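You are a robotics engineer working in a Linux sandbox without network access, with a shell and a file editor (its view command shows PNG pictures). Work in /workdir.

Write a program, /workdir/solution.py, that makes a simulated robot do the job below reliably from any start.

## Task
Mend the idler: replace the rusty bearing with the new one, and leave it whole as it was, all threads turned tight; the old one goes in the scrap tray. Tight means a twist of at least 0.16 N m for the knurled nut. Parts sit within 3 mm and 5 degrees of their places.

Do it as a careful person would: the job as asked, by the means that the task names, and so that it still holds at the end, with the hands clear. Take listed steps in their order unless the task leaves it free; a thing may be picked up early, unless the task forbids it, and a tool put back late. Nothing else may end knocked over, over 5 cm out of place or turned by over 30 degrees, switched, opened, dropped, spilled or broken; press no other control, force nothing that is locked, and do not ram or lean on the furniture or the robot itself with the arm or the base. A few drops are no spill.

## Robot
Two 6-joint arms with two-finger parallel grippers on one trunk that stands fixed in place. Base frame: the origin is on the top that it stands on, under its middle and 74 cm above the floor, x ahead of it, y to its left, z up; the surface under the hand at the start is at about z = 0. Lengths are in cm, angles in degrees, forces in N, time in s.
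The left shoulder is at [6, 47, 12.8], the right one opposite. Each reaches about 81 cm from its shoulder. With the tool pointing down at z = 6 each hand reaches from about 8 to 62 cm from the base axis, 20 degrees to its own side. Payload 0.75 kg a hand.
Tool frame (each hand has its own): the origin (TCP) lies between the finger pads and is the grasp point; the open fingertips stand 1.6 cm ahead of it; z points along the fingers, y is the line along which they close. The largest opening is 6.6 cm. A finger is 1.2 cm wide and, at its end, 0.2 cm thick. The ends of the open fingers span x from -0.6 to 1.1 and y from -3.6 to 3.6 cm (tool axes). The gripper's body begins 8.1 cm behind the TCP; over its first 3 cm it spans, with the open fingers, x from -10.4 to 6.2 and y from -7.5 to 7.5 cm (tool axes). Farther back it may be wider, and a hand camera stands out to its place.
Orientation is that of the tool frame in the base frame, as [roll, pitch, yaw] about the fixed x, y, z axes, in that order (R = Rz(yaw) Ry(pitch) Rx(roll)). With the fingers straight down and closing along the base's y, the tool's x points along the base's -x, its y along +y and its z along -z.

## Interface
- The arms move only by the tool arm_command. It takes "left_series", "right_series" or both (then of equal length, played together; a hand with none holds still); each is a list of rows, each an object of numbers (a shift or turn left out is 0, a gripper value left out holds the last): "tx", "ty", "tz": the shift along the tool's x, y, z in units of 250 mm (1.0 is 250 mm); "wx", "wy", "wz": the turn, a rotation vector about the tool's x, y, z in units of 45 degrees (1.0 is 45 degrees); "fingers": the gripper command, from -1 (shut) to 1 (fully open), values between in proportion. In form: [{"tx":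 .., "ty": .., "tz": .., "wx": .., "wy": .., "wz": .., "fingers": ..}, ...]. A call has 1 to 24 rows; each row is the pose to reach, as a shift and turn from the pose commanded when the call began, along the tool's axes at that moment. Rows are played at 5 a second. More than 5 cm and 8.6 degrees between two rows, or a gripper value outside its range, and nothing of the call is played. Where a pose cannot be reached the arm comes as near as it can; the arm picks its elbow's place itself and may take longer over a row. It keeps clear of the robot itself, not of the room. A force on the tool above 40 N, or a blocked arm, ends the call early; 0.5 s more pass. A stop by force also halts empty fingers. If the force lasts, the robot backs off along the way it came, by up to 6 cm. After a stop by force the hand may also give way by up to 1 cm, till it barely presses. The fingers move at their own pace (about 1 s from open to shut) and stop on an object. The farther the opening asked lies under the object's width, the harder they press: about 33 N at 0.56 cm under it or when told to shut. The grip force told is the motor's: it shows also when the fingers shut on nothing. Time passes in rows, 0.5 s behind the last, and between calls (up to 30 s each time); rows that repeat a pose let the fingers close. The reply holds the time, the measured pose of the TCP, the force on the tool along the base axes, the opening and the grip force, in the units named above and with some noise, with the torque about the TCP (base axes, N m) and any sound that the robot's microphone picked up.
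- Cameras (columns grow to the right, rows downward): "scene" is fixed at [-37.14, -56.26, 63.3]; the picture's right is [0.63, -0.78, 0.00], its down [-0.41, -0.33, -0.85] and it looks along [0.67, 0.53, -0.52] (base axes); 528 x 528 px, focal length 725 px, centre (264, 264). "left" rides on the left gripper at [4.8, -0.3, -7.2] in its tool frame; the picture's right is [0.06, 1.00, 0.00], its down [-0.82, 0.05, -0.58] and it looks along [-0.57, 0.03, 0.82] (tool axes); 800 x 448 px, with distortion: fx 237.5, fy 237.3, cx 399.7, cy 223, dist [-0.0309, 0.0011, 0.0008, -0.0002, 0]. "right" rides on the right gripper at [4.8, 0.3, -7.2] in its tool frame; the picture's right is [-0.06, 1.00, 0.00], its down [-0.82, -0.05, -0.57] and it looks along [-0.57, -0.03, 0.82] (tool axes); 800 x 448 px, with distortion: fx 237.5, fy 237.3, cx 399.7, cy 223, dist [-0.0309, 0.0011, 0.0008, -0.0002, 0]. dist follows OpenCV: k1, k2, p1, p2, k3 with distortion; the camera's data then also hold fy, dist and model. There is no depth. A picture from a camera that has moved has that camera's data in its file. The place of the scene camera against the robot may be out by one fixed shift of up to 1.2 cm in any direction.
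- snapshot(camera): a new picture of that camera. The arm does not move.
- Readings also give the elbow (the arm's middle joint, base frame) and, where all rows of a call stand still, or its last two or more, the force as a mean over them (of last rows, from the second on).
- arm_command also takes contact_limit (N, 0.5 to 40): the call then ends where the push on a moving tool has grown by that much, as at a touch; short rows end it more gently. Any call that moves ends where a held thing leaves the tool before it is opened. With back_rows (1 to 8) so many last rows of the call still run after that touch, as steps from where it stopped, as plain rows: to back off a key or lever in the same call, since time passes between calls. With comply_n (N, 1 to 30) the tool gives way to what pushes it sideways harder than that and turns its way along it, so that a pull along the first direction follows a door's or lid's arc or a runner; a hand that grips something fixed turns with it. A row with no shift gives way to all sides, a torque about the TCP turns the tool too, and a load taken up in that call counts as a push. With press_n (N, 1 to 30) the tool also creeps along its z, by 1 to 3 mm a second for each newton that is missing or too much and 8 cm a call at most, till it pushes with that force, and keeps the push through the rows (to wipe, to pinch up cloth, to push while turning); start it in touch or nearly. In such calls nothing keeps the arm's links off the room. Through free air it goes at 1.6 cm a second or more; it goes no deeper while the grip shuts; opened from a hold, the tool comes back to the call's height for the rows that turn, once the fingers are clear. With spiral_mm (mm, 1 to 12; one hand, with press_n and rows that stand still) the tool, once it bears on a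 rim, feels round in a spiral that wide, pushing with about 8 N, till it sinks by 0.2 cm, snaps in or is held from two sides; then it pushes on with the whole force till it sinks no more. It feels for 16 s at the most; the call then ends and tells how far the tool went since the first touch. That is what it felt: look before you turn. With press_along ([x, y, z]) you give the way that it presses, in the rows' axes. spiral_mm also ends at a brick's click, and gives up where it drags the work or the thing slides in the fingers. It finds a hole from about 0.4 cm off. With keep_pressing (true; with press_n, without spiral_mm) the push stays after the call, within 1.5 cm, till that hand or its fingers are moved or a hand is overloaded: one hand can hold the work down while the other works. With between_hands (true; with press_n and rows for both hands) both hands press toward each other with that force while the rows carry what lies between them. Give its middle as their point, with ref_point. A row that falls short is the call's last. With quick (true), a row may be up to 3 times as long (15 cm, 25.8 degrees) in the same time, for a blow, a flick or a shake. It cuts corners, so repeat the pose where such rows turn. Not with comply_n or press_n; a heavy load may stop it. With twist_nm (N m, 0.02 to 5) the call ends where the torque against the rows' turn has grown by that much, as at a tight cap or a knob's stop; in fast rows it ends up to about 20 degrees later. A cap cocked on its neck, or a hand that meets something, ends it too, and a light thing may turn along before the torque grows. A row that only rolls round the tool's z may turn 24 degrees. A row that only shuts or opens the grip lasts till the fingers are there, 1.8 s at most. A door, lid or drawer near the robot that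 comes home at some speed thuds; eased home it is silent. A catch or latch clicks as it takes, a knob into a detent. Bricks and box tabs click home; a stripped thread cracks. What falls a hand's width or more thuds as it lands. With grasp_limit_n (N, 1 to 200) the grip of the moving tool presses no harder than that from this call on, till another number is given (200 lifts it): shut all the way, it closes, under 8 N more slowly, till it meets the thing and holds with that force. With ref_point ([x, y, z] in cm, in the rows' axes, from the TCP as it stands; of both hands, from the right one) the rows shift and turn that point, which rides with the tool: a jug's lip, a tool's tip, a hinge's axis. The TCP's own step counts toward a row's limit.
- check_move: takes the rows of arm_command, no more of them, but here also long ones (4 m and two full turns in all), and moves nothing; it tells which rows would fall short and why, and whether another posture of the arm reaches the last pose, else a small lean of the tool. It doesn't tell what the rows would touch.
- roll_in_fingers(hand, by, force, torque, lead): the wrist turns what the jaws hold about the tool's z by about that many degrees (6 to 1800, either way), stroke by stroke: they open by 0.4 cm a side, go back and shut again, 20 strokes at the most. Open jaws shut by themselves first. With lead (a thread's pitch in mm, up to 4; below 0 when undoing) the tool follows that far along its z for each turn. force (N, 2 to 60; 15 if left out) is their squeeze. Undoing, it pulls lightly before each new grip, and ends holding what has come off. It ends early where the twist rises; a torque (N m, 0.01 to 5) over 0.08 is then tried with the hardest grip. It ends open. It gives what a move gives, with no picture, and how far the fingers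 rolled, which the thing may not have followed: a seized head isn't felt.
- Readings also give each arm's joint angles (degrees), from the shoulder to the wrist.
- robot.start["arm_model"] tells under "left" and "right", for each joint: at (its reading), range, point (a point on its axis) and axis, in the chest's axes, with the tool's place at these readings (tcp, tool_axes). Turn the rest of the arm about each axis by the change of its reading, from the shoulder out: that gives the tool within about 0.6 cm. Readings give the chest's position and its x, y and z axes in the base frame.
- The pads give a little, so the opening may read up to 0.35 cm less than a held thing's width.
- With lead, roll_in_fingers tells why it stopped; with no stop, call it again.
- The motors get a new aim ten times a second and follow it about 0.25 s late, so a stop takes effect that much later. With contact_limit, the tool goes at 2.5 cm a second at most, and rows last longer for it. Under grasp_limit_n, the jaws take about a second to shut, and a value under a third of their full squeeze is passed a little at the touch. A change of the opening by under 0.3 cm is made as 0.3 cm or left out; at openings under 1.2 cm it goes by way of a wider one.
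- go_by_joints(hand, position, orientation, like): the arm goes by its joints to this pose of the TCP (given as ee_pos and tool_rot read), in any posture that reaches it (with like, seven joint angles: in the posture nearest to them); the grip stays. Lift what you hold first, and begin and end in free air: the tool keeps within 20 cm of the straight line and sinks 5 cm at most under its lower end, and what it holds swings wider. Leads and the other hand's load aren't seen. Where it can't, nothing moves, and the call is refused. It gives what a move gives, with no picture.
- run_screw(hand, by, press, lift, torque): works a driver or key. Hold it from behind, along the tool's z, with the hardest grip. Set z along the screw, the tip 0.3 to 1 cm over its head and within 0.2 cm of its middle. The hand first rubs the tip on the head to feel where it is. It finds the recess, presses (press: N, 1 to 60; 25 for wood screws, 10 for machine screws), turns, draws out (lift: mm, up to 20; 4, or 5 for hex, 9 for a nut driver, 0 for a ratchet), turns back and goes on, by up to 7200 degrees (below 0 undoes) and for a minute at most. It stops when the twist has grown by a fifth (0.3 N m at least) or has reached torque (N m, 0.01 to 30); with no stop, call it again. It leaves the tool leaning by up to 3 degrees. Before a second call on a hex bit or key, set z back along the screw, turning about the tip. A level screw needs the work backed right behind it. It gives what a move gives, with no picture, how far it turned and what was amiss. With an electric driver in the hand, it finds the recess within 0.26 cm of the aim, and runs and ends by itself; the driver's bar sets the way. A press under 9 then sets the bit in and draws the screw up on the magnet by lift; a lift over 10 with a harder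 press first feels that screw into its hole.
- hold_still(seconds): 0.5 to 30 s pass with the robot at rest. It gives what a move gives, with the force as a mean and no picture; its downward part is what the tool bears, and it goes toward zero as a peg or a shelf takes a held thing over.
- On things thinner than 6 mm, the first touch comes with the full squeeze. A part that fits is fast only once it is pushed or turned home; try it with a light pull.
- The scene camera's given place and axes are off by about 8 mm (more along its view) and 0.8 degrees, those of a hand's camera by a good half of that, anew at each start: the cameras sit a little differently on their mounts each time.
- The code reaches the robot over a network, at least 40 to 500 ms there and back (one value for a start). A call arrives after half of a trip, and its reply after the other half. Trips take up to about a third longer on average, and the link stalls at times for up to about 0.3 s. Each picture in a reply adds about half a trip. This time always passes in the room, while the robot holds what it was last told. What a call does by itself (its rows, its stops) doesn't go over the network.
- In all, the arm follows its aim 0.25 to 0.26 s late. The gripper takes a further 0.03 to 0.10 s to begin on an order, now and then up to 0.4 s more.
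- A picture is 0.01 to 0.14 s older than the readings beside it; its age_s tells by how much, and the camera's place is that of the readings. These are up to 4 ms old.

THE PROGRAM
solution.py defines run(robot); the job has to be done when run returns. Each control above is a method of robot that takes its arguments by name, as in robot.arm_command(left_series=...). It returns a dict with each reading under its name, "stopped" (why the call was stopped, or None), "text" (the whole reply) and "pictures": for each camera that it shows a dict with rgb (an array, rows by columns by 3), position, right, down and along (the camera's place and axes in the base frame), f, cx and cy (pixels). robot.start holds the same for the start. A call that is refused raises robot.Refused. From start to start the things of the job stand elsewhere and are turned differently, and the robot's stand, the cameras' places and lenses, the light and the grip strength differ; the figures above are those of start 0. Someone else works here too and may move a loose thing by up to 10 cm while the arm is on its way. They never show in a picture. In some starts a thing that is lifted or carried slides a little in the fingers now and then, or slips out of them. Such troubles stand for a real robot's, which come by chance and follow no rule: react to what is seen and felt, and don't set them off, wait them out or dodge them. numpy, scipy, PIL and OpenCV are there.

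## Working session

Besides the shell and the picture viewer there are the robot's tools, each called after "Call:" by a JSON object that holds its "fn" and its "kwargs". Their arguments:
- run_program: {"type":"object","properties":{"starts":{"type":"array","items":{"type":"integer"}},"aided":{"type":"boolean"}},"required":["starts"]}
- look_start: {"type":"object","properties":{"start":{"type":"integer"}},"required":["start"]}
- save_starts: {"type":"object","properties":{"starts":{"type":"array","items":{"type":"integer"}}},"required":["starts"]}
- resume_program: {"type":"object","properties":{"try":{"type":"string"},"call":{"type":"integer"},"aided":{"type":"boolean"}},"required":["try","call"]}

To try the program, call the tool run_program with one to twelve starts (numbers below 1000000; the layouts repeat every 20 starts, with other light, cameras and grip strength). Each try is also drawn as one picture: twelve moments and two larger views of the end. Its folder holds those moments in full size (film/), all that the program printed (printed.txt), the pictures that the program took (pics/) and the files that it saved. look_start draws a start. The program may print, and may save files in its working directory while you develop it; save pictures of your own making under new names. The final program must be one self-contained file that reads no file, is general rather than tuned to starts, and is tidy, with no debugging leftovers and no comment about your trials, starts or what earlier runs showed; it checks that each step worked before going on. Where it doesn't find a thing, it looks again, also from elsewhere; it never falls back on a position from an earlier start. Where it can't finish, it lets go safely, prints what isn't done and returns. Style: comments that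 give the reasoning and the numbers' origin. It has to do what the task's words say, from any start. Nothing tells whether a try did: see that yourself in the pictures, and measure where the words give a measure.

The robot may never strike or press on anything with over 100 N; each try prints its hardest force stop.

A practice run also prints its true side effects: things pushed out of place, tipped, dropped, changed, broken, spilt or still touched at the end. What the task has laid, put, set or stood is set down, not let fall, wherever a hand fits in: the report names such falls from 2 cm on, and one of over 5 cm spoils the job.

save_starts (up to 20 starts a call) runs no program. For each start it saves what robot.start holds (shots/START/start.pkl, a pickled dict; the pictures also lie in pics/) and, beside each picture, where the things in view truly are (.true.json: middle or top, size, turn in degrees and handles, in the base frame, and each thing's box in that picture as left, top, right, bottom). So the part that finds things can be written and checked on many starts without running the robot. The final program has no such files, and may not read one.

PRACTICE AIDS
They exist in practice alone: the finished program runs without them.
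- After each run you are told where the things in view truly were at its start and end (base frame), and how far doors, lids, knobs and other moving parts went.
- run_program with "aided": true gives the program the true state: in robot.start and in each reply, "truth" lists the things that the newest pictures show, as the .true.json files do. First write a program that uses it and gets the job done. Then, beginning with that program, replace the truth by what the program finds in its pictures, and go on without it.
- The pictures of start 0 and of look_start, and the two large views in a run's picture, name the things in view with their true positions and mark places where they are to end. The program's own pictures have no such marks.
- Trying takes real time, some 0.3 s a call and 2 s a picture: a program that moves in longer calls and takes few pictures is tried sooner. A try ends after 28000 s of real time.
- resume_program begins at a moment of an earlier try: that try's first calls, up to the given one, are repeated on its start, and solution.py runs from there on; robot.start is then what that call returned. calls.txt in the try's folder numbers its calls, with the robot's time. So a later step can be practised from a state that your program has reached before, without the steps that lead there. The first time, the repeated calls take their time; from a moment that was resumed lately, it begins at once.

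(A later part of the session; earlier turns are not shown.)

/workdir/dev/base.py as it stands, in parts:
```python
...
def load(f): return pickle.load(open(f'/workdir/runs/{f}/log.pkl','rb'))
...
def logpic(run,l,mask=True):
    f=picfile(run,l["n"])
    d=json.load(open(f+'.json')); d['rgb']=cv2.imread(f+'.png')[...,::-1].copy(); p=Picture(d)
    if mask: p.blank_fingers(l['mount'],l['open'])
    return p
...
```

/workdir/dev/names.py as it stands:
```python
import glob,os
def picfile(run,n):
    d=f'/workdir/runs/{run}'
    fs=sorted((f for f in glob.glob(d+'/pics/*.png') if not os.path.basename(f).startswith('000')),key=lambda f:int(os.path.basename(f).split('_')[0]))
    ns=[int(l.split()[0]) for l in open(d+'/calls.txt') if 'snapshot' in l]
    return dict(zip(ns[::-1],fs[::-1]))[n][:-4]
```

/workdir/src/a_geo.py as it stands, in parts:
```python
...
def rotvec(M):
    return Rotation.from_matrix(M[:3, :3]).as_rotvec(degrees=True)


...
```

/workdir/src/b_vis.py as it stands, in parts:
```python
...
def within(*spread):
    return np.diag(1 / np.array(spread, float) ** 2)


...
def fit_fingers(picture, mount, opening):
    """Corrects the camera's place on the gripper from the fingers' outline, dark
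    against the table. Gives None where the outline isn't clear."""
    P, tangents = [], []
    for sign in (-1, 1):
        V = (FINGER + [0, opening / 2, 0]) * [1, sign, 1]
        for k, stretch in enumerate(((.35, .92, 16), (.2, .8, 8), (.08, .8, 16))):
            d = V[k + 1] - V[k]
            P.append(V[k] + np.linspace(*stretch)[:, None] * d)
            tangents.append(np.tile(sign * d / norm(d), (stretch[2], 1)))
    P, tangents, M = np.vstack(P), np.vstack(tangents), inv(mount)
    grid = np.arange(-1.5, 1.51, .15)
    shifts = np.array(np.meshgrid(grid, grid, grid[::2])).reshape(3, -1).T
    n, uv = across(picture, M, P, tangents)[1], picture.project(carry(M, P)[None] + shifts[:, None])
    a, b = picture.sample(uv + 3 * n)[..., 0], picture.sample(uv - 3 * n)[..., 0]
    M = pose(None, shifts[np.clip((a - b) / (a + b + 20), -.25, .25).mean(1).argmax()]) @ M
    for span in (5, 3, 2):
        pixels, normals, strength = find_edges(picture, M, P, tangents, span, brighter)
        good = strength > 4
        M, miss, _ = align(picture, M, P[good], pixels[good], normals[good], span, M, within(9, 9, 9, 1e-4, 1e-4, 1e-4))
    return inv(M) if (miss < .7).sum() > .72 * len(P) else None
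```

```bash
cd /workdir && sed -n 1,430p src/d_job.py
```

```text
# ----------------------------------------------------------------- the bench

class Bench:
    """What lies where on the table, and how the hands look at it and move over it."""
    CELL, EXTENT = .5, 70  # the map of the table, centred on the robot

    def __init__(self, robot):
        self.arms = [Arm(robot, side) for side in SHOULDER]
        self.mounted = {part: part.seat for part in (OLD, STACK, NUT)}  # on the shaft, with their heights
        self.lying = {}  # loose parts, with their last known poses
        cells = int(2 * self.EXTENT / self.CELL) + 1
        self.wood, self.paper = np.zeros((2, cells, cells), bool)
        self.leaflet = np.full((cells, cells), 99.)  # distance from the leaflet, below 0 behind it
        # The scene camera is a few cm out, which is enough to tell the hands where to look.
        scene = Picture(robot.start['pictures']['scene'])
        idler, self.tray, self.board = (self.spot_slab(scene, scene.told, (25, 0), *slab, 50)[0]
                                        for slab in ((PLATE, 'green'), (TRAY, 'red'), (BOARD, 'brown')))
        self.main, self.helper = self.by_distance(idler)
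        self.main.expect_bracket(idler)

    def by_distance(self, M):
        return sorted(self.arms, key=lambda arm: arm.distance(M[:3, 3]))

    def in_reach(self, arm, M):
        """Within 61 cm of its shoulder a hand gets to the table leaning by 11 degrees at most."""
        return arm.distance(M[:3, 3]) < 61 or arm is self.by_distance(M)[0]

    # Keeping clear

    def cell(self, P):
        index = np.round((np.asarray(P)[..., :2] + self.EXTENT) / self.CELL).astype(int).clip(0, len(self.wood) - 1)
        return index[..., 1], index[..., 0]

    def chart(self, picture, camera):
        """Adds a picture to the map. The leaflet is a large pale patch where no view shows wood."""
        tones, seen, _ = picture.plan(inv(camera), 0, self.EXTENT, self.CELL)
        self.wood |= seen & painted(tones, 'wood')
        self.paper |= seen & painted(tones, 'grey') & (tones[0] > -.3)
        card = cv2.morphologyEx(np.uint8(self.paper & ~self.wood), cv2.MORPH_CLOSE, np.ones((9, 9)))
        card = cv2.morphologyEx(card, cv2.MORPH_OPEN, np.ones((21, 21))) > 0
        if card.any():
            self.leaflet = (distance_transform_edt(~card) - distance_transform_edt(card)) * self.CELL

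    def cylinders(self):
        """What stands on the plate, as (radius, from, to)."""
        return SHAFT + [(r, z + a, z + b) for part, z in self.mounted.items() for r, a, b in part.solid]

    def obstacles(self, but=None):
        """Rounded boxes as (frame, half length, half width, corner radius, top)."""
        bracket = self.main.bracket()
        boxes = [(np.eye(4), 0, 0, 6, 13)]  # the foot of the robot's post, and those of the arms
        boxes += [(pose(None, at * [1, 1, 0]), 0, 0, 11, 14) for at in SHOULDER.values()]
        boxes += [(bracket, *PLATE[:2], 0, PLATE[2])] + [(bracket, 0, 0, r, top) for r, _, top in self.cylinders()]
        boxes += [(self.tray, *TRAY[:2], 0, TRAY[2]), (self.board, *BOARD[:2], 0, BOARD[2]), (self.board, 0, 0, *PEG)]
        for part, M in self.lying.items():
            if part is not but:
                boxes += [(pose(None, [*M[:2, 3], 0]), 0, 0, r, M[2, 3] + top) for r, _, top in part.solid]
        return boxes

    def clearance(self, P, boxes):
        """Distance from each point to the nearest obstacle."""
        # The leaflet, 27 cm high, leans back by half its height; a third is counted on.
        least = np.where(P[:, 2] < 29, self.leaflet[self.cell(P)] + P[:, 2] / 3, 99)
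        least = np.minimum(least, np.hypot(P[:, 0] + .27 * (P[:, 2] - 6), P[:, 1]) - 3.5)  # the post leans back too
        for frame, length, width, radius, top in boxes:
            beside = norm(np.maximum(np.abs(carry(inv(frame), P)[:, :2]) - [length, width], 0), axis=1) - radius
            least = np.minimum(least, np.maximum(beside, P[:, 2] - top))
        return least

    @staticmethod
    def hand(opening):
        """Points on the hand, from the fingertips: fingers, rail, the housings at both sides, and wrist."""
        half = [(x, opening / 2 + out, z) for z, out, wide in ((0, .2, .5), (-1.5, 1, .9), (-3, 1.7, 1.4), (-6, 3.4, 2.2))
                for x in (-wide, wide)]
        half += [(x, y, -9.6) for x in (-3, 0, 3) for y in (2.5, 5, 7.5)]
        half += [(x, y, z) for x, z in ((-10.8, -9.6), (-8.5, -9.6), (-6, -9.6), (4, -7.5), (6, -7.5)) for y in (.8, 2.4)]
        half += [(x, y, z) for x, y in ((-5, 0), (-3.5, 3.5), (0, 5), (3.5, 3.5), (5, 0)) for z in (-15, -22)]
        return np.vstack([half, np.multiply(half, [1, -1, 1])])

    def room(self, arm, poses):
        """The least clearance of the hand and what it holds over these poses."""
        P = self.hand(arm.opening)
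        if arm.part:
            P = np.vstack([P] + [carry(arm.held, circle(k * arm.part.solid[0][0], 0, 10)[0]) for k in (.3, 1)])
        return self.clearance(np.vstack([carry(M, P) for M in poses]), self.obstacles()).min()

    def go(self, arm, goal):
        """Up, across and down, no higher than it takes to clear everything."""
        start, step = arm.tool(), 1.5 if arm.part else 3
        for z in np.arange(max(start[2, 3], goal[2, 3]), 60, 1.):
            ends = [arm.leaned_in(at_height(M, z)) for M in (start, goal)]
            if self.room(arm, arm.line(*ends, 1.5)) > 1 or z > 26:
                break
        stops = [start] + [M for M, end in zip(ends, (start, goal)) if z - end[2, 3] > .5] + [goal]
        arm.play([M for A, B in zip(stops, stops[1:]) for M in arm.line(A, B, step)])
        if norm(gap(arm.tool(), goal)[:3]) > .8 and not arm.stopped:
            arm.move(goal)
        if norm(gap(arm.tool(), goal)[:3]) > 2:
            raise Trouble(f'the {arm.side} arm did not get to {np.round(goal[:3, 3])}')

    def rest(self, arm):
        """Parks a hand higher than anything on the table and out of the other's way."""
        goal = pose(pointing_down(180), [35, .8 * SHOULDER[arm.side][1], 28])
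        if norm(gap(arm.tool(), goal)[:3]) > 2:
            self.go(arm, goal)

    def free_place(self, radius, arms, spared=None):
        """A patch of bare wood of this radius, near the idler, that these arms reach upright."""
        bare = cv2.morphologyEx(np.uint8(self.wood), cv2.MORPH_CLOSE, np.ones((7, 7)))  # knots are wood too
        P = np.array([[x, y, 0.] for x in range(50) for y in range(-45, 45)])
        boxes = [(*box[:4], 99) for box in self.obstacles()] + ([] if spared is None else [(spared, 0, 0, 4, 99)])
        room = np.minimum(distance_transform_edt(bare)[self.cell(P)] * self.CELL, self.clearance(P, boxes))
        from_shaft = norm(P - self.main.bracket()[:3, 3], axis=1)
        cost = 10 * np.maximum(radius - room, 0) + np.maximum(radius + 3 - room, 0) + np.abs(from_shaft - 17) / 4
        for arm in arms:
            reach, limit = arm.distance(P), 54 if arm is self.main else 59
            cost += 5 * np.maximum(reach - limit, 0) + np.maximum(reach - 46, 0) / 3 + np.maximum(28 - reach, 0)
            cost += 50 * arm.behind_post(P)
        return pose(None, P[cost.argmin()])

    # Looking

    def view(self, arm, place, back, height, swing=0):
        """Takes a picture from `back` beside a place and `height` above the table,
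        or from as near to that as the arm reaches and the hand has room."""
        for rise, turn in product(range(0, 30, 3), (0, 30, -30, 60, -60)):
            yaw = arm.heading(place) + swing + turn
            for out in back + np.array(sorted(range(-25, 40), key=abs)):
                # The picture begins 8 degrees behind the tool's axis, and the fingers 25 ahead of it.
                slant = azimuth([height + rise, out])
                axes = pointing_down(yaw, slant - np.clip(slant, 10, 18))
                goal = pose(axes, [*place[:2], height + rise] + rz(yaw) @ [out, 0, 0] - axes @ arm.lens()[:3, 3])
                if arm.reaches(goal, 3):
                    break
            if arm.reaches(goal, 3) and self.room(arm, [goal]) > 1.5 and not arm.behind_post(goal[:3, 3]):
                self.go(arm, goal)
                return arm.snap()
        raise Trouble(f'the {arm.side} hand has no view of {np.round(place)}')

    def sight(self, arm, moved=.03, picture=None):
        """Corrects the arm's pose against the bracket, and tells whether that was seen."""
        cylinders = self.cylinders()
        if arm.part is STACK:
            z = (arm.tool() @ arm.held)[2, 3]
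            cylinders += [(r, z + a, z + b) for r, a, b in STACK.solid]
        return arm.sight(picture or arm.snap(), cylinders, moved)

    def sight_widely(self, arm, picture, moved=0.):
        """The same, where the bracket may be some cm from where it is expected."""
        M = inv(arm.camera()) @ arm.bracket()
        slab, _ = find_slab(picture, M, PLATE, 'green', 14, range(-16, 17, 2))
        return arm.sight(picture, self.cylinders(), moved, M @ slab)

    @staticmethod
    def spot_slab(picture, camera, near, size, colour, half):
        """Pose and score of the plate, the board or the tray within `half` of a place."""
        around, cell = pose(None, [*near[:2], 0]), .5 if half > 30 else .3
        M, _ = find_slab(picture, inv(camera) @ around, size, colour, half, range(0, 180, 12), cell)
        fine, score = find_slab(picture, inv(camera) @ around @ M, size, colour, 13, range(-8, 9, 2))
        return around @ M @ fine, score

    def seek_slab(self, arm, first, size, colour, name):
        """Looks for a slab at `first`, then all over this arm's side of the table.
        One that is seen in full scores over 0.5, other things under 0.3."""
        side = np.sign(SHOULDER[arm.side][1])
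        for place in [first[:2, 3]] + [np.array([x, side * y]) for y in (30, 10) for x in (28, 12, 40)]:
            for _ in range(2):
                if arm.distance(place) > (85 if size is PLATE else 66):
                    break
                picture = self.view(arm, place, 9, 32)
                M, score = self.spot_slab(picture, arm.camera(), place, size, colour, 30)
                if score > .35 and norm(M[:2, 3] - place) < 7:
                    return picture, M
                if score < .2:
                    break
                place = M[:2, 3]
        raise Trouble(f'the {name} was not found')

    def find_bracket(self, arm):
        picture, M = self.seek_slab(arm, self.main.bracket(), PLATE, 'green', 'idler')
        arm.expect_bracket(M)
        return picture

    def locate_camera(self, arm):
        """Finds the camera's place on the gripper from the fingers, seen against bare wood."""
        for x, share in (20, .5), (14, .4), (28, .6), (24, .3):
            picture = self.view(arm, np.array([x, share * SHOULDER[arm.side][1]]), 6, 30)
            mount = fit_fingers(picture, arm.mount, arm.opening)
            if mount is not None:
                arm.mount = mount
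                return
        raise Trouble(f'the {arm.side} camera does not show the fingers')

    def calibrate(self, arm):
        """Three views of the bracket from different sides fix the arm's errors."""
        arm.release(6.6)
        self.locate_camera(arm)
        good = self.sight_widely(arm, self.find_bracket(arm))
        for swing in 40, -40, 0, 20, -20:
            picture = self.view(arm, arm.bracket()[:3, 3], 9, 26, swing)
            if self.sight_widely(arm, picture):
                self.chart(picture, arm.camera())
                good += 1
                if good == 3:
                    return
        raise Trouble(f'the {arm.side} hand could not be calibrated')

    def survey(self):
        """Calibrates both arms, finds the tray and the spare, and maps the table."""
        at_tray, at_board = self.by_distance(self.tray)
        self.rest(self.main)
        for arm in self.helper, self.main:
            self.calibrate(arm)
            if arm is self.helper:
                self.main.expect_bracket(arm.bracket())
            if arm is at_tray:
                picture, self.tray = self.seek_slab(arm, self.tray, TRAY, 'red', 'scrap tray')
            else:
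                picture, self.board = self.seek_slab(arm, self.board, BOARD, 'brown', 'spares board')
            self.chart(picture, arm.camera())
            self.chart(self.view(arm, np.array([16, SHOULDER[arm.side][1] / 3]), 6, 34), arm.camera())
            if arm is at_board:
                self.search(arm, NEW, self.board[:3, 3])
            self.rest(arm)
        self.main, self.helper = sorted(self.arms, key=lambda arm: arm.distance(arm.bracket()[:3, 3]))
        # Over the shaft the hand has to stay upright, however far that folds the arm.
        upright = self.main.on_shaft(18) @ pose(pointing_down(0))
        self.main.lean_back = max(self.main.lean_back, 2 - self.main.joints_for(upright)[1])

    def spot(self, picture, camera, part, near, half):
        """The pose of a part that lies within `half` of a place, or None."""
        around, top, fits = pose(None, [*near[:2], .4]), part.solid[-1][2], []
        slant = 1 if part is STACK else 15
        others = [M[:3, 3] for other, M in self.lying.items() if part not in (other, STACK)]
        for blob in find_blobs(picture, inv(camera) @ around, part, half):
            place = carry(around, blob)
            if self.leaflet[self.cell(place)] < -2 or any(norm(place - other) < 2 for other in others):
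                continue
            for guess in postures(part, place + [0, 0, top]):
                M, share = fit_part(picture, part, inv(camera) @ guess, (1, 1, .5, slant, slant, .01), .6)
                if -1.4 < upper_face(part, camera @ M)[2] - top < 2.2 and lean(camera @ M) < 50:
                    fits.append((share - lean(camera @ M) / 500, camera @ M))
        share, M = max(fits, key=lambda fit: fit[0], default=(0, None))
        # The pulley's steps are all one grey, so fewer of its edges show.
        return M if share > (.4 if part is STACK else .65) else None

    def search(self, arm, part, near):
        """Looks for a part at a place from three sides, then in two rings around that."""
        looks = [(near, 24, 0), (near, 20, 50), (near, 20, -50)]
        looks += [(near + rz(yaw) @ [reach, 0, 0], 24, 0) for reach in (12, 24) for yaw in range(0, 360, 60)]
        for place, height, swing in looks:
            if 18 < arm.distance(place) < 72 and norm(place[:2]) > 6 and self.leaflet[self.cell(place)] > -3:
                M = self.spot(self.view(arm, place, 6, height, swing), arm.camera(), part, place, 16)
                if M is not None:
                    self.lying[part] = M
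                    return M
        raise Trouble(f'the {part.name} was not found')

    @staticmethod
    def refit(picture, camera, part, M, search):
        """Fits a part whose axis is known. Gives its pose and the share of its edges found."""
        M, share = fit_part(picture, part, inv(camera) @ M, (1, 1, .4, .3, .3, .01), search)
        return camera @ M, share

    def examine(self, arm, part, M):
        """A ring seen face-on doesn't show its slant, so it is viewed from two sides,
        and the axis that suits both pictures is taken. Gives None if it has gone."""
        face = upper_face(part, M)
        views = [(self.view(arm, face, 7, 13, swing), arm.camera()) for swing in (-45, 45)]
        flat = [guess for guess in postures(part, face) if lean(guess) < 1]  # preferred when in doubt
        fitted = [camera @ fit_part(picture, part, inv(camera) @ guess, (1, 1, .5, 15, 15, .01), .8)[0]
                  for picture, camera in views for guess in postures(part, face)]
        scores = []
        for k, option in enumerate(flat + fitted):
            fits = [self.refit(*view, part, option, .8) for view in views]
            scores.append((np.mean([share for _, share in fits]) + .06 * (k < len(flat)), k, fits[-1][0]))
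        share, _, M = max(scores)
        return M if share > .55 else None

    def washer_offset(self, picture, camera, M):
        """How far the washer is from its place on the pulley at M. None if the brass bush shows instead."""
        M = raised(self.refit(picture, camera, BARE_PULLEY, M, .5)[0], WASHER.seat - STACK.seat)
        washer, _ = self.refit(picture, camera, WASHER, M, 1.5)
        pixels = picture.project(carry(inv(camera) @ washer, circle(1.2, .4, 20)[0]))
        _, _, yellow = picture.tones(picture.sample(pixels[None]))
        return (washer - M)[:3, 3] if np.median(yellow) < -.15 else None

    @staticmethod
    def measure_held(arm, picture=None):
        """Where the part sits in the hand: it can slide along x and z, and swing about y."""
        picture, part = picture or arm.snap(), WHEN_HELD.get(arm.part, arm.part)
        if arm.part is not STACK:
            picture.blind[:] = 0  # its top is in front of the fingers
        M, share = fit_part(picture, part, inv(arm.lens()) @ arm.first_held, (.5, .05, .4, .7, 1.5, .01), .5)
        if share > .35:
            arm.held = arm.lens() @ M
        return share > .35

    def height_on_shaft(self, part, moved):
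        """The height of a part's underside on the shaft, or None if it isn't seen there."""
        arm, picture = self.main, self.main.snap()
        self.sight(arm, moved, picture)
        picture.blind[:] = 0
        fits = [fit_part(picture, part, inv(arm.camera()) @ arm.on_shaft(z), (.04, .04, .3, .5, .5, .01))
                for z in np.arange(part.seat, STUD_TOP + .2, .3)]
        M, share = max(fits, key=lambda fit: fit[1])
        return (arm.camera() @ M)[2, 3] if share > .4 else None


# ------------------------------------------------------------------- the job

class Job(Bench):
    """Each step works from whatever state it finds, so after a mishap it is simply run again."""
    FULL_GRIP = 200  # lifts the limit on the grip, which leaves about 33 N
    STACK_WEIGHT = 3.6  # N
    OVER_NUT = 13  # fingertips at this height pass over the whole idler
    ANY_YAW, SIDEWAYS = np.arange(-150, 151, 15), np.r_[-120:-59:15, 60:121:15]  # from the arm's heading
    STROKE, PITCH = 2 * ROLL_LIMIT, .125  # of the wrist, and of the stud's M8 thread
    TIGHT, WRIST_FRICTION = .16, .04  # N m

    # Picking up and setting down

    @staticmethod
    def grip_pose(part, M, yaw, tilt, aside):
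        """The tool's pose to grip a part at M, its axis `aside` from the fingertips' middle.
        One that isn't upright is taken by the middle of its rim."""
        axes, (_, low, high) = pointing_down(yaw, tilt), part.solid[0]
        if M[2, 2] > .99:
            return pose(axes, carry(M, [0, 0, part.grip]) + rz(yaw) @ [aside, 0, 0])
        middle = carry(M, [0, 0, (low + high) / 2])
        return pose(axes, middle + axes[:, 2] * (.5 if lean(M) > 60 else .1))

    @staticmethod
    def holding_at(arm, place, yaw):
        """The tool's pose that holds the part with its underside at `place`, as upright as the reach allows."""
        M = arm.leaned_in(pose(rz(yaw), place) @ inv(arm.held)) @ arm.held
        return pose(M[:3, :3], place) @ inv(arm.held)

    def best_yaw(self, arm, part, yaws, tool_at, opening):
        """The yaw at which tool_at(yaw) has most room, and then the least roll. Where the
        hand has to lean to reach, the line that the jaws close along should stay level."""
        boxes, P = self.obstacles(part), self.hand(opening)

        def worth(yaw):
            M = arm.leaned_in(tool_at(yaw), 2)
            room, (bend, roll) = self.clearance(carry(M, P), boxes), np.abs(arm.joints_for(M)[4:])
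            return (np.minimum(room, 2.5).mean() * 8 + min(room.min(), 1.5) - roll / 150 - 9 * (roll > 150 or bend < 15)
                    - norm(gap(M, tool_at(yaw))[3:]) / 5 - 20 * abs(M[2, 1]))

        return max(yaws, key=worth)

    def grasp(self, arm, part, yaws, tilt=0., aside=0., play=1.6):
        """Grips a loose part at the best of these yaws, lifts it, and tells whether that worked.
        It may get moved, so it is looked at again at each stage of the way down."""
        M, opening = self.lying[part], part.width + play
        yaw = self.best_yaw(arm, part, yaws, lambda yaw: self.grip_pose(part, M, yaw, tilt, aside), opening)
        goal = arm.leaned_in(self.grip_pose(part, M, yaw, tilt, aside), 2)
        offset = goal[:3, 3] - M[:3, 3]
        arm.release(opening)
        self.go(arm, raised(goal, 5))
        for height in (5, 2.4, 0, 0):
            if height < 5:
                stage = raised(goal, height)
                arm.move(stage, .6)
                arm.settle(stage, *((.15, .3) if height else (.07, .12)))
            M, share = self.refit(arm.snap(), arm.camera(), part, M, .8 if height else .3)
            goal = pose(goal[:3, :3], M[:3, 3] + offset)
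            if share < .35 or (height == 0 and norm(gap(arm.tool(), goal)[:3]) < .17):
                break
        if share >= .35 and arm.grip(part, M, self.FULL_GRIP):
            arm.load = self.STACK_WEIGHT * (part is STACK)
            del self.lying[part]
            arm.rise(2, .5)
            self.measure_held(arm)
            return True
        arm.release(opening)
        arm.rise(4)
        return False

    def pick(self, arm, part, aside=0., tilt=0.):
        """One attempt to pick up a loose part, or to put right what a fall has done to it."""
        arm.release(5)
        M, play = self.search(arm, part, self.lying[part][:3, 3]), 1.6
        if not self.in_reach(arm, M):
            return
        yaws = arm.heading(M[:3, 3]) + (np.zeros(1) if tilt else self.ANY_YAW)
        if part is STACK:
            offset = self.washer_offset(self.view(arm, M[:3, 3], 4, 20), arm.camera(), M)
            if offset is None:
                return self.restack(arm, M)
            if norm(offset[:2]) > .2:  # jaws closing this way bring it near enough for the stud to centre it
                yaws, play = azimuth(offset) + np.array([-90, 90]), play + 2 * norm(offset[:2])
        else:
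            M = self.examine(arm, part, M)
            if M is None:
                return
            self.lying[part] = M
            if M[2, 2] < 0:
                return self.turn_nut_over(arm)
            if lean(M) > 8:  # it leans on something: close along the line it rocks on
                yaws = azimuth(M[:2, 2]) + np.array([0, 180])
        self.grasp(arm, part, yaws, tilt, aside, play)

    def restack(self, arm, pulley):
        """Lays a washer that has jumped off back on the pulley."""
        self.lying.setdefault(WASHER, pulley)
        self.take(arm, WASHER)
        self.lay(arm, raised(pulley, WASHER.seat - STACK.seat))
        del self.lying[WASHER]

    def turn_nut_over(self, arm):
        """Rights a nut that lies on its head, by way of its edge. For each quarter turn it is
        gripped with the hand leaning one way and set down with it leaning the other, as far
        as the table lets it."""
        if self.grasp(arm, NUT, arm.heading(self.lying[NUT][:3, 3]) + self.ANY_YAW, -35):
            self.lay(arm, self.free_place(12, [arm]), 47)
            if self.grasp(arm, NUT, [azimuth(self.lying[NUT][:2, 2])], 35):
                self.lay(arm, self.free_place(12, [arm]), -35)

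    def take(self, arm, part, aside=0., tilt=0.):
        """Gets a loose part into this hand, by way of the other if it lies out of reach."""
        other, = set(self.arms) - {arm}
        for _ in range(8):
            if arm.part is part:
                return
            if arm.part or other.part:
                self.lay(arm if arm.part else other, self.free_place(5, self.arms))
            elif self.in_reach(arm, self.lying[part]):
```

```bash
cd /workdir && sed -n 430,840p src/d_job.py
```

```text
            elif self.in_reach(arm, self.lying[part]):
                self.rest(other)
                self.pick(arm, part, aside, tilt)
            else:
                self.rest(arm)
                self.pick(other, part)
        raise Trouble(f'the {part.name} could not be picked up')

    def take_upright(self, part, aside, tilt=0.):
        """A part that sits askew in the jaws is laid flat and taken again."""
        for _ in range(4):
            self.take(self.main, part, aside, tilt)
            if self.measure_held(self.main) and abs(lean(self.main.held) - tilt) < 4:
                return
            self.set_aside(part)
        raise Trouble(f'the {part.name} does not sit straight in the jaws')

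    def lay(self, arm, M, tilt=0.):
        """Sets the held part down at M, lowering it until something bears it, and sees that it stays.
        One that is askew in the jaws is left to tip, from a hand that leans by `tilt`."""
        part, place = arm.part, M[:3, 3]
        rims = np.vstack([circle(radius, z, 12)[0] for radius, *ends in part.solid for z in ends])

        def attitude(yaw):
            if lean(arm.held) > 8 and part is not STACK:
                return pose(pointing_down(yaw, tilt), place)
            return self.holding_at(arm, place, yaw)

        def touching():
            goal = arm.leaned_in(attitude(yaw), 2)
            return raised(goal, place[2] - min(goal[2, 3], carry(goal @ arm.held, rims)[:, 2].min()))

        yaws = arm.heading(place) + (self.SIDEWAYS if tilt else self.ANY_YAW)
        yaw = self.best_yaw(arm, part, yaws, attitude, part.width + 1)
        self.go(arm, raised(touching(), 2.5))
        self.measure_held(arm)
        arm.move(raised(touching(), .8), .5)
        if not arm.lower(raised(touching(), -1.5)):
            raise Trouble(f'nothing bears the {part.name}')
        M = arm.tool() @ arm.held
        self.lying[part] = pose(rz(azimuth(M[:2, 2])) @ ry(90 * (lean(M) > 60)), M[:3, 3])
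        arm.let_go(part.width + 1)
        arm.rise(3.5, .7)
        M, share = self.refit(arm.snap(), arm.camera(), part, self.lying[part], .8)
        self.lying[part] = M if share > .35 else self.search(arm, part, place)

    def set_aside(self, part):
        """Lays a part down near the idler, sparing the place where the hands pass things over."""
        self.take(self.main, part)
        self.lay(self.main, self.free_place(part.solid[0][0] + 3, [self.main], self.free_place(5, self.arms)))

    # Work at the shaft

    def stack_tilt(self):
        """How far the hand has to lean to lift the pulley clear of a stud that is far away."""
        arm = self.main
        place = arm.on_shaft(STUD_TOP + STACK.grip + 1.5)[:3, 3]
        return round(lean(arm.leaned_in(pose(pointing_down(arm.heading(place)), place), 1.2)))

    def shaft_yaw(self, part):
        """The pulley hides all of the plate but its ends, so with it the camera goes over one."""
        bracket = self.main.bracket()
        heading = self.main.heading(bracket[:3, 3])
        if part is STACK and not self.stack_tilt():
            return heading + wrap(2 * (azimuth(bracket[:2, 0]) - heading)) / 2
        return heading

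    def round_shaft(self, z, aside, yaw=None, tilt=0.):
        """The tool's pose with the fingertips at height z round the shaft."""
        yaw = azimuth(self.main.tool()[:2, 0]) if yaw is None else yaw
        return pose(pointing_down(yaw, tilt), self.main.on_shaft(z)[:3, 3] + rz(yaw) @ [aside, 0, 0])

    def held_at(self, z, yaw):
        """The tool's pose with the held part on the shaft's axis, its underside at height z."""
        return self.holding_at(self.main, self.main.on_shaft(z)[:3, 3], yaw)

    def approach(self, goal):
        """Goes to goal(), a pose over the shaft, and makes sure that the bracket is still under it."""
        arm = self.main
        for _ in range(4):
            self.go(arm, goal())
            picture = arm.snap()
            if not self.sight(arm, .1, picture):
                self.sight_widely(arm, self.find_bracket(arm))
            elif norm(gap(arm.tool(), goal())[:3]) < 1:
                return picture
        raise Trouble('the bracket is not seen from over the shaft')

    def grip_on_shaft(self, part, aside):
        """Brings the open jaws down the shaft to a part and shuts them on it."""
        arm, z, tilt = self.main, self.mounted[part] + part.grip, self.stack_tilt() * (part is STACK)
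        over = max(self.OVER_NUT, self.mounted[part] + part.solid[-1][2] + 1.4)
        if arm.part:
            self.set_aside(arm.part)
        arm.release(part.width + 1.4)
        self.approach(lambda: self.round_shaft(over, aside, self.shaft_yaw(part), tilt))
        yaw = self.shaft_yaw(part)
        arm.settle(self.round_shaft(over, aside, yaw, tilt), .15, .4)
        if z < over - 4:
            arm.move(self.round_shaft(z + 2.5, aside, yaw, tilt))
            self.sight(arm)
        arm.move(self.round_shaft(z, aside, yaw, tilt), .4)
        self.sight(arm)
        arm.settle(self.round_shaft(z, aside, yaw, tilt), .08, .1)
        self.shut_on(part, self.FULL_GRIP)

    def shut_on(self, part, newtons):
        if not self.main.grip(part, self.main.on_shaft(self.mounted[part]), newtons):
            self.main.lost = part
            raise Trouble(f'the jaws missed the {part.name}')

    def slide(self, part, z):
        """Moves the held part along the shaft toward height z until it is there or stalls.

        The bearings drag with up to 25 N, more than the loose bracket weighs (18 N).
        Twisting them to and fro turns most of that drag sideways, and the pull is kept
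        to 8 N so that the table still holds the bracket against the twist."""
        arm = self.main
        yaw, now = azimuth(arm.tool()[:2, 0]), (arm.tool() @ arm.held)[2, 3]
        sense, weight = np.sign(z - now), self.STACK_WEIGHT * (part is STACK)
        angles = np.zeros(6) if part is STACK else np.r_[np.tile([1, 3, 1, -1, -3, -1], 3), 0, 0] * 11.5
        shares = np.minimum(np.arange(1, len(angles) + 1) / (len(angles) - 1), 1)
        force, limit, pace, stalls = 3 * (part is not STACK), 20 if sense < 0 and part is NEW else 8, .6, 0
        self.mounted[part] = now
        while sense * (z - now) > .12 and stalls < 3:
            path = [arm.joints_for(self.held_at(h, yaw)) for h in now + sense * min(pace, abs(z - now)) * shares]
            arm.set_way(path[-1] - path[0])
            arm.load = weight + sense * force
            arm.send([q + arm.lag(q, arm.way) + [0, 0, 0, 0, 0, a] for q, a in zip(path, angles)], quick=True)
            picture = arm.snap()
            if not self.sight(arm, .05, picture) and part is not STACK:
                self.sight_widely(arm, picture, .5)
            before, now = now, (arm.tool() @ arm.held)[2, 3]
            progress, self.mounted[part] = sense * (now - before), now
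            if progress < .12 and abs(z - now) < .45 and force > 2:
                break
            stalls += progress < .12 and force == limit
            force = min(force + 2 * (progress < .4), limit)
            pace = np.clip(progress + (.7 if part is STACK else .2), .5, 1.6)
        arm.load = weight
        return now

    def draw_off(self, part):
        """Draws the uppermost part off the shaft, unless it is off already."""
        if part in self.mounted:
            self.grip_on_shaft(part, .12)
            if self.slide(part, STUD_TOP + (1.2 if part is STACK else .7)) < STUD_TOP + .2:
                raise Trouble(f'the {part.name} sticks on the shaft')
            del self.mounted[part]

    def hover(self, z, yaw, within):
        """Holds the part at height z on the shaft's axis, as the camera sees the two."""
        arm = self.main
        arm.move(self.held_at(z, yaw), .3, free=False)
        for _ in range(4):
            picture = arm.snap()
            self.sight(arm, .03, picture)
            self.measure_held(arm, picture)
            if norm(gap(arm.tool(), self.held_at(z, yaw))[:2]) < 1.2 * within:
                return
            arm.settle(self.held_at(z, yaw), within, .15)

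    def bring_over(self, part, aside, roll=0):
        """Fetches a part and holds it above the stud. Gives the hand's yaw."""
        tilt = self.stack_tilt() * (part is STACK)
        self.take_upright(part, aside, tilt)
        picture = self.approach(lambda: self.held_at(STUD_TOP + 1.2, self.shaft_yaw(part) - roll))
        if not self.measure_held(self.main, picture) or abs(lean(self.main.held) - tilt) > 5:
            raise Trouble(f'the {part.name} has shifted in the jaws')
        return self.shaft_yaw(part) - roll

    def seat(self, part):
        """Threads a part over the stud, onto the shaft below that, and down to its seat."""
        arm, slack = self.main, .3
        if part in self.mounted:
            self.grip_on_shaft(part, .28)
            slack = .5  # what is left after a second push is the camera's error, or is drawn in by the nut
        else:
            yaw = self.bring_over(part, .28)
            for _ in range(4):
                self.hover(STUD_TOP + .35, yaw, .08)  # the bore clears the stud by 0.2
                self.hover(SHAFT_STEP + .35, yaw, .05)
                arm.lower(self.held_at(SHAFT_STEP - .6, yaw))
                if self.slide(part, SHAFT_STEP - 1.5) < SHAFT_STEP - .8:
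                    break
                self.slide(part, STUD_TOP + .3)
                del self.mounted[part]
            else:
                self.set_aside(part)
                raise Trouble(f'the {part.name} does not go onto the shaft')
        felt = self.slide(part, part.seat - .25)
        arm.let_go(part.width + 1.2)
        arm.rise(max(3, self.OVER_NUT - arm.tool()[2, 3]))
        seen = self.height_on_shaft(part, .1)
        self.mounted[part] = max(felt, seen or 0, part.seat)
        if seen is None or self.mounted[part] > part.seat + slack:
            raise Trouble(f'the {part.name} is not down on its seat')
        self.mounted[part] = part.seat

    # The nut

    def regrip_nut(self, roll, aside, newtons):
        """Winds the open jaws back to `roll`, reads the nut's height and takes it anew."""
        arm, z = self.main, self.mounted[NUT]
        arm.release(4)
        arm.settle(self.round_shaft(z + NUT.grip, TIP[0]), .15, .25)
        # The bracket may have slid along the only edge in view; a look from the side shows that.
        for angle, moved in (roll, .05), (roll - 90 * np.sign(roll), .4), (roll, .1):
            arm.roll(angle - arm.q[5])
            seen = self.height_on_shaft(NUT, moved)
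            if seen is not None and angle == roll:
                z = self.mounted[NUT] = seen
                break
        arm.settle(self.round_shaft(z + NUT.grip, aside), .1, .15)
        self.shut_on(NUT, newtons)

    def spin_nut(self, sense, **options):
        """One stroke, with the nut on the wrist's axis and under a light grip. Tells if it ran freely."""
        arm = self.main
        self.regrip_nut(-sense * ROLL_LIMIT, TIP[0] - .05, 18)
        if sense > 0:
            arm.press(3)  # or the thread would draw the bracket up against the joints' friction
        near_seat = sense > 0 and self.mounted[NUT] < NUT.seat + .2
        turned = arm.roll(sense * self.STROKE, 14 if near_seat else 20, **options)
        self.mounted[NUT] -= self.PITCH * turned / 360
        return abs(turned) > self.STROKE - 30 and abs(arm.twist) < .16

    def nut_is_free(self):
        """Pulls with 6 N: a nut that is off its thread keeps coming up with the hand."""
        arm = self.main
        arm.jaws(0, grasp_limit_n=self.FULL_GRIP)
        start = arm.tool()[2, 3]
        for _ in range(4):
            arm.press(-6)
            if arm.tool()[2, 3] > start + .5:
                return True
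        arm.press(.5)
        return False

    def unscrew(self):
        """Breaks the nut loose under the full grip, then spins it till it lifts off."""
        arm = self.main
        self.grip_on_shaft(NUT, 0)
        arm.roll(-50, 3)
        if abs(arm.twist) > .2:
            raise Trouble('the nut does not break loose')
        for _ in range(14):
            self.spin_nut(-1)
            if self.mounted[NUT] > STUD_TOP - .2 and self.nut_is_free():
                del self.mounted[NUT]
                return arm.rise(.8, .4)
        raise Trouble('the nut does not come off')

    def start_nut(self):
        """Sets the nut on the stud and gives it one stroke. It is not let go until a pull shows that it holds."""
        arm = self.main
        yaw = self.bring_over(NUT, TIP[0] - .05, 6 - ROLL_LIMIT)
        for _ in range(5):
            self.hover(STUD_TOP + .4, yaw, .06)
            arm.lower(self.held_at(STUD_TOP - .8, yaw), .1, .15)
            if arm.roll(self.STROKE, 15, twist_nm=.12) < self.STROKE - 40:  # cocked on the thread
                arm.roll(-self.STROKE, 15)
            if not self.nut_is_free():
                self.mounted[NUT] = STUD_TOP - .15
                return
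            arm.rise(.3)
            arm.roll(-self.STROKE)
        raise Trouble('the thread does not take')

    def tighten(self):
        """Turns under the full grip, in steps, and tells whether the twist got high enough.
        It is measured twice, by the motor and by the wrist's wind-up, and the lower value
        counts. At about 0.3 N m the pads slide on the knurl, which spares the thread."""
        arm, wind_up, highest = self.main, 0., 0.
        self.regrip_nut(-20, 0, self.FULL_GRIP)
        for _ in range(12):
            wind_up += 3 - arm.roll(3, 2)
            highest = max(highest, min(arm.twist - self.WRIST_FRICTION, wind_up * arm.SPRING[5]))
            if highest > self.TIGHT + .09:  # two standard deviations of either measure
                break
        return highest > self.TIGHT + .03

    # The steps

    def take_nut_off(self):
        if NUT in self.mounted:
            self.unscrew()
        self.set_aside(NUT)

    def take_pulley_off(self):
        self.draw_off(STACK)
        self.set_aside(STACK)

    def scrap_old_bearing(self):
        self.draw_off(OLD)
        arm = self.main if self.in_reach(self.main, self.tray) else self.helper
        self.take(arm, OLD)
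        _, self.tray = self.seek_slab(arm, self.tray, TRAY, 'red', 'scrap tray')
        self.lay(arm, raised(self.tray, TRAY_FLOOR))
        if (np.abs((inv(self.tray) @ self.lying[OLD])[:2, 3]) > np.subtract(TRAY[:2], 1)).any():
            raise Trouble('the rusty bearing is not in the tray')
        self.rest(self.helper)

    def put_pulley_back(self):
        arm = self.main
        self.seat(STACK)
        offset = self.washer_offset(arm.snap(), arm.camera(), arm.on_shaft(STACK.seat))
        if offset is None or offset[2] > .45:
            self.take_pulley_off()
            raise Trouble('the washer is not in its place')

    def screw_nut_on(self):
        arm = self.main
        if NUT in self.mounted:
            self.grip_on_shaft(NUT, 0)
        else:
            self.start_nut()
        for _ in range(14):
            if not self.spin_nut(1, twist_nm=.1) and self.mounted[NUT] < NUT.seat + .15 and self.tighten():
                break
        else:
            raise Trouble('the nut does not come tight')
        arm.let_go(4.5)
        arm.rise(2.5)
        z = self.height_on_shaft(NUT, .1)
        if z is None or abs(z - NUT.seat) > .2:
            raise Trouble('the nut does not bear on the washer')

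    def withdraw(self):
        for arm in self.arms:
            self.rest(arm)

    def steps(self):
        return [('look round', self.survey),
                ('take the nut off', self.take_nut_off),
                ('take the pulley off', self.take_pulley_off),
                ('scrap the rusty bearing', self.scrap_old_bearing),
                ('fit the new bearing', lambda: self.seat(NEW)),
                ('put the pulley back', self.put_pulley_back),
                ('screw the nut tight', self.screw_nut_on),
                ('withdraw the hands', self.withdraw)]

    # Mishaps

    def back_off(self, arm):
        """Takes a hand up into free air, without any part that is still on the shaft."""
        arm.resync()
        here = arm.tool()[:3, 3]
        if arm.part is None or arm.part in self.mounted:
            arm.lost = arm.lost or arm.part
            arm.let_go(4.7)
        if arm.lost:
            self.lying.setdefault(arm.lost, pose(None, here * [1, 1, 0]))
        if here[2] < 22:
            at_shaft = norm((here - self.main.bracket()[:3, 3])[:2]) < 3
            arm.rise(max(3, at_shaft * (self.OVER_NUT - here[2])))

    def recover(self):
        """Frees the hands and finds out where a part has got to: on the shaft, or else on the table."""
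        for arm in self.arms:
            self.back_off(arm)
            part, z = arm.lost, None
            if part and arm is self.main:
                self.view(arm, arm.bracket()[:3, 3], 6, 23)
                z = self.height_on_shaft(part, .2)
            if z is not None:
                self.mounted[part] = z
                del self.lying[part]
            elif part:
                self.mounted.pop(part, None)
                self.search(arm, part, self.lying[part][:3, 3])
            arm.lost = None

    def persist(self, step):
        """Runs a step, and after a mishap again, five times in all."""
        for tries_left in range(4, -1, -1):
            try:
                if tries_left < 4:
                    self.recover()
                return step()
            except Trouble:
                if not tries_left:
                    raise

    def give_up(self, arm):
        """Sets down whatever the hand holds and takes it away."""
        for _ in range(3):
            with suppress(Trouble):
                self.back_off(arm)
                if arm.part:
                    self.lay(arm, self.free_place(arm.part.solid[0][0] + 3, [arm]))
                return self.rest(arm)
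        print(f'The {arm.side} hand is not clear.')


def run(robot):
    job = Job(robot)
    steps = job.steps()
    for k, (_, step) in enumerate(steps):
        try:
            job.persist(step)
        except Trouble as trouble:
            print(f'Stopped because {trouble}. Not done: {", ".join(name for name, _ in steps[k:])}.')
            for arm in job.arms:
                job.give_up(arm)
            return
    print('The idler has its new bearing, the nut is tight and the rusty bearing is in the scrap tray.')
```

```bash
cd /workdir && cat dev/t33.py && cat dev/base.py && ls runs | tail -30 && cat dev/build.py && cat dev/traced.py
```

```text
exec(open('/workdir/dev/base.py').read())
import inspect,re
src=open('/workdir/src/b_vis.py').read(); f=src[src.index('def fit_fingers'):]
f=f[:f.rindex('    return')]+'    return inv(M),miss,P,good,pixels\n'
exec(f)
ims=[]
for run in sorted(glob.glob('/workdir/runs/02[89]*')):
    run=run.split('/')[-1]; out=[]; seen=set()
    for a in load(run)['pics']:
        if 'locate_camera' in a['fn'] and (a['side'] not in seen):
            seen.add(a['side']); p=logpic(run,a,False)
            m,miss,P,good,px=fit_fingers(p,a['mount'],a['open'])
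            sh=(miss<.7).sum()/len(P)
            out.append(f"{a['side'][0]} {sh:.2f} {(miss<1.2).sum()/len(P):.2f} {m[:3,3]-a['mount'][:3,3]}")
            if sh<=.72:
                im=cv2.resize(np.uint8(p.image[150:310,200:600,::-1]),None,fx=3,fy=3,interpolation=cv2.INTER_CUBIC)
                for u in p.project(carry(inv(m),P)): cv2.circle(im,tuple(np.int32(((u-[200,150]+.5)*3-.5)*16)),20,(0,255,0),-1,cv2.LINE_AA,4)
                ims.append(im[:330])
    print(run,' | '.join(out))
montage(ims,1,'/workdir/tmp/m.png')
import pickle,sys,glob
exec(open('/workdir/src/a_geo.py').read()); exec(open('/workdir/src/b_vis.py').read())
np.set_printoptions(precision=2,suppress=True,linewidth=200)
def load(f): return pickle.load(open(f'/workdir/runs/{f}/log.pkl','rb'))
def pic_of(l):
    p=Picture(l['p'])
    if 'mount' in l: p.blank_fingers(l['mount'],l['open'])
    return p
def tru(l,name):
    for t in l['truth'] or []:
        if name in t['name'] and 'centre' in t: return t
def draw(p,M,part,half=60,sc=3,txt=''):
    P,_=outline(p,M,part); uv=p.project(carry(M,P)); c=p.project(carry(M,[[0,0,part.solid[-1][2]/2]]))[0]
    A=np.array([[sc,0,sc*(half-c[0])],[0,sc,sc*(half-c[1])]],float)
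    im=cv2.warpAffine(np.uint8(p.image[...,::-1]).copy(),A,(int(2*half*sc),)*2,flags=cv2.INTER_CUBIC)
    for u in uv@A[:,:2].T+A[:,2]: cv2.circle(im,tuple(np.int32(u*16)),12,(0,255,0),-1,cv2.LINE_AA,4)
    cv2.putText(im,txt,(3,14),0,.45,(0,255,255),1); return im
def montage(ims,cols,out):
    while len(ims)%cols: ims.append(ims[0]*0)
    cv2.imwrite(out,np.vstack([np.hstack(ims[i:i+cols]) for i in range(0,len(ims),cols)]))
import json; exec(open("/workdir/dev/names.py").read())
def logpic(run,l,mask=True):
    f=picfile(run,l["n"])
    d=json.load(open(f+'.json')); d['rgb']=cv2.imread(f+'.png')[...,::-1].copy(); p=Picture(d)
    if mask: p.blank_fingers(l['mount'],l['open'])
    return p
def pics(run): return {l['n']:l for l in load(run)['pics']}
025_start14
025_start15
025_start16
025_start17
025_start18
025_start19
026_start12
027_start12
027_start14
027_start18
027_start19
027_start5
027_start7
028_start0
028_start1
028_start19
028_start2
028_start5
029_start102
029_start103
029_start104
029_start106
029_start108
029_start109
029_start110
029_start111
029_start113
029_start115
029_start116
029_start117
import sys,pickle,os
# build.py [final] | [resume=TRY:STEP] [until=STEP] [verbose]
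opt=dict((a.split('=')+[''])[:2] for a in sys.argv[1:])
s=''.join(open(f'/workdir/src/{f}.py').read() for f in ('a_geo','b_vis','c_arm','d_job'))
if 'final' not in opt:
    res=None
    if 'resume' in opt:
        t,st=opt['resume'].split(':'); res=('/workdir/runs/'+t,st)
        print('call',pickle.load(open(f'{res[0]}/ck_{st}.pkl','rb'))['n'])
    s+=f"\nRESUME={res!r}; UNTIL={opt.get('until','')!r}; VERBOSE={'verbose' in opt}\n"
    s+=open('/workdir/dev/traced.py').read()+open('/workdir/dev/harness.py').read()
    if 'extra' in opt: s+=open('/workdir/dev/'+opt['extra']).read()
open('/workdir/solution.py','w').write(s); compile(s,'solution.py','exec')
HEADS='calibrate search examine pick grasp lay grip_on_shaft regrip_nut slide hover recover approach tighten'
LINES='go spot_slab spot measure_held free_place height_on_shaft nut_is_free best_yaw spin_nut refit washer_offset'
```

```bash
cd /workdir && cat > dev/t34.py <<'E'
exec(open('/workdir/dev/base.py').read())
src=open('/workdir/src/b_vis.py').read(); f0=src[src.index('def fit_fingers'):]
f0=f0[:f0.rindex('    return')]+'    return inv(M),miss,P,good,pixels\n'
exec(f0.replace('def fit_fingers','def ff0'))
f1=f0.replace('def fit_fingers','def ff1').replace("span, M, within(9, 9, 9, 1e-4, 1e-4, 1e-4))","span, inv(mount), within(9, 9, 9, .3, .3, .3))")
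exec(f1)
R={'left':[],'right':[]}
for run in sorted(glob.glob('/workdir/runs/02[5-9]*')):
    run=run.split('/')[-1]; out=[]; seen=set()
    try: L=load(run)['pics']
    except Exception: continue
    for a in L:
        if 'locate_camera' in a['fn'] and (a['side'] not in seen):
            seen.add(a['side']); p=logpic(run,a,False)
            m0,miss0,P,good,px=ff0(p,a['mount'],a['open'])
            m,miss,P,good,px=ff1(p,a['mount'],a['open'])
            r=rotvec(m@inv(a['mount'])); R[a['side']].append(r)
            out.append(f"{a['side'][0]} {(miss0<.7).sum()/len(P):.2f}->{(miss<.7).sum()/len(P):.2f} rms {np.sqrt(np.mean(np.minimum(miss0,1.5)**2)):.2f}->{np.sqrt(np.mean(np.minimum(miss,1.5)**2)):.2f} {r}")
    print(run[:13].ljust(13),' | '.join(sorted(out)))
for s in R: print(s,np.mean(R[s],0),np.std(R[s],0))
E
python3 dev/t34.py
```

```text
025_start12   l 1.00->1.00 rms 0.17->0.15 [-0.02  0.18 -0.06] | r 1.00->0.99 rms 0.23->0.20 [ 0.06 -0.06  0.15]
025_start13   l 0.76->0.94 rms 0.58->0.27 [ 0.07  0.25 -0.38] | r 0.97->0.99 rms 0.29->0.20 [-0.18  0.15  0.08]
025_start14   l 0.95->0.97 rms 0.35->0.20 [-0.07  0.2   0.25] | r 1.00->1.00 rms 0.25->0.17 [-0.01  0.1   0.17]
025_start15   l 0.71->0.88 rms 0.55->0.30 [-0.01  0.2  -0.39] | r 0.96->0.95 rms 0.26->0.20 [-0.05 -0.03  0.12]
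025_start16   l 0.99->0.99 rms 0.24->0.19 [-0.19  0.22 -0.06] | r 0.93->0.94 rms 0.36->0.28 [ 0.22  0.11 -0.05]
025_start17   l 0.91->0.99 rms 0.35->0.20 [ 0.06  0.17 -0.24] | r 0.79->0.97 rms 0.57->0.21 [0.01 0.03 0.39]
025_start18   l 1.00->1.00 rms 0.20->0.14 [-0.02  0.08 -0.15] | r 0.97->0.97 rms 0.28->0.26 [ 0.12  0.13 -0.04]
025_start19   l 0.71->1.00 rms 0.63->0.16 [ 0.18  0.03 -0.42] | r 0.99->0.99 rms 0.18->0.16 [-0.07  0.18 -0.04]
026_start12   
027_start12   l 1.00->1.00 rms 0.20->0.17 [-0.02  0.19 -0.07] | r 1.00->0.99 rms 0.23->0.19 [ 0.06 -0.07  0.15]
027_start14   l 0.94->0.99 rms 0.31->0.17 [-0.09  0.2   0.19] | r 0.96->0.97 rms 0.34->0.23 [-0.    0.08  0.17]
027_start18   l 1.00->1.00 rms 0.21->0.16 [-0.02  0.09 -0.14] | r 0.99->0.99 rms 0.25->0.19 [ 0.13  0.14 -0.04]
027_start19   l 0.72->1.00 rms 0.65->0.16 [ 0.2   0.02 -0.42] | r 0.99->0.99 rms 0.18->0.16 [-0.07  0.14 -0.04]
027_start5    l 0.99->0.99 rms 0.27->0.24 [-0.19  0.08 -0.17] | r 0.99->1.00 rms 0.34->0.14 [-0.08 -0.03  0.25]
027_start7    l 1.00->1.00 rms 0.22->0.15 [-0.09  0.09  0.12] | r 0.74->1.00 rms 0.66->0.22 [ 0.22  0.29 -0.36]
028_start0    l 0.97->0.97 rms 0.25->0.23 [-0.06  0.19 -0.08] | r 0.96->0.95 rms 0.26->0.24 [0.01 0.09 0.08]
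028_start1    l 0.93->0.95 rms 0.39->0.33 [-0.13  0.13  0.11] | r 0.95->0.95 rms 0.25->0.25 [ 0.06 -0.05  0.03]
028_start19   l 0.72->1.00 rms 0.64->0.16 [ 0.2   0.02 -0.42] | r 0.99->0.99 rms 0.19->0.18 [-0.07  0.15 -0.03]
028_start2    l 0.76->0.99 rms 0.49->0.19 [-0.03  0.07 -0.38] | r 0.99->0.99 rms 0.18->0.17 [-0.01  0.04  0.06]
028_start5    l 0.97->0.97 rms 0.26->0.24 [-0.19  0.08 -0.16] | r 0.96->1.00 rms 0.35->0.14 [-0.08 -0.03  0.24]
029_start102  l 0.96->0.97 rms 0.25->0.22 [-0.18 -0.   -0.05] | r 0.96->0.99 rms 0.29->0.18 [0.1  0.14 0.25]
029_start103  l 0.72->0.91 rms 0.66->0.30 [ 0.24  0.08 -0.48] | r 0.85->0.97 rms 0.48->0.23 [-0.12  0.25  0.31]
029_start104  l 0.80->1.00 rms 0.57->0.24 [ 0.02  0.24 -0.41] | r 0.96->0.96 rms 0.30->0.24 [0.05 0.05 0.21]
029_start106  l 0.99->1.00 rms 0.21->0.18 [-0.14  0.01 -0.02] | r 1.00->1.00 rms 0.22->0.17 [ 0.1   0.16 -0.05]
029_start108  l 0.97->0.97 rms 0.33->0.22 [-0.   -0.03 -0.21] | r 0.97->1.00 rms 0.25->0.15 [ 0.16  0.2  -0.07]
029_start109  l 0.99->1.00 rms 0.25->0.16 [-0.1  0.1  0.1] | r 0.71->1.00 rms 0.71->0.14 [-0.21  0.16  0.48]
029_start110  l 1.00->1.00 rms 0.25->0.15 [-0.05  0.02 -0.24] | r 0.84->0.95 rms 0.40->0.35 [-0.06  0.12  0.23]
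029_start111  l 0.76->1.00 rms 0.48->0.16 [ 0.09 -0.05 -0.4 ] | r 0.95->1.00 rms 0.31->0.18 [0.05 0.05 0.28]
029_start113  l 0.93->0.94 rms 0.39->0.34 [-0.15  0.17  0.13] | r 0.96->0.99 rms 0.26->0.21 [-0.01  0.26 -0.06]
029_start115  l 0.78->0.91 rms 0.42->0.27 [ 0.03 -0.11 -0.33] | r 0.70->0.96 rms 0.54->0.25 [ 0.26  0.14 -0.28]
029_start116  l 0.70->0.97 rms 0.75->0.17 [ 0.2   0.05 -0.63]
029_start117  r 0.66->0.99 rms 0.84->0.24 [-0.29 -0.03  0.64]
left [-0.02  0.1  -0.18] [0.12 0.09 0.22]
right [0.01 0.09 0.11] [0.12 0.1  0.2 ]
```

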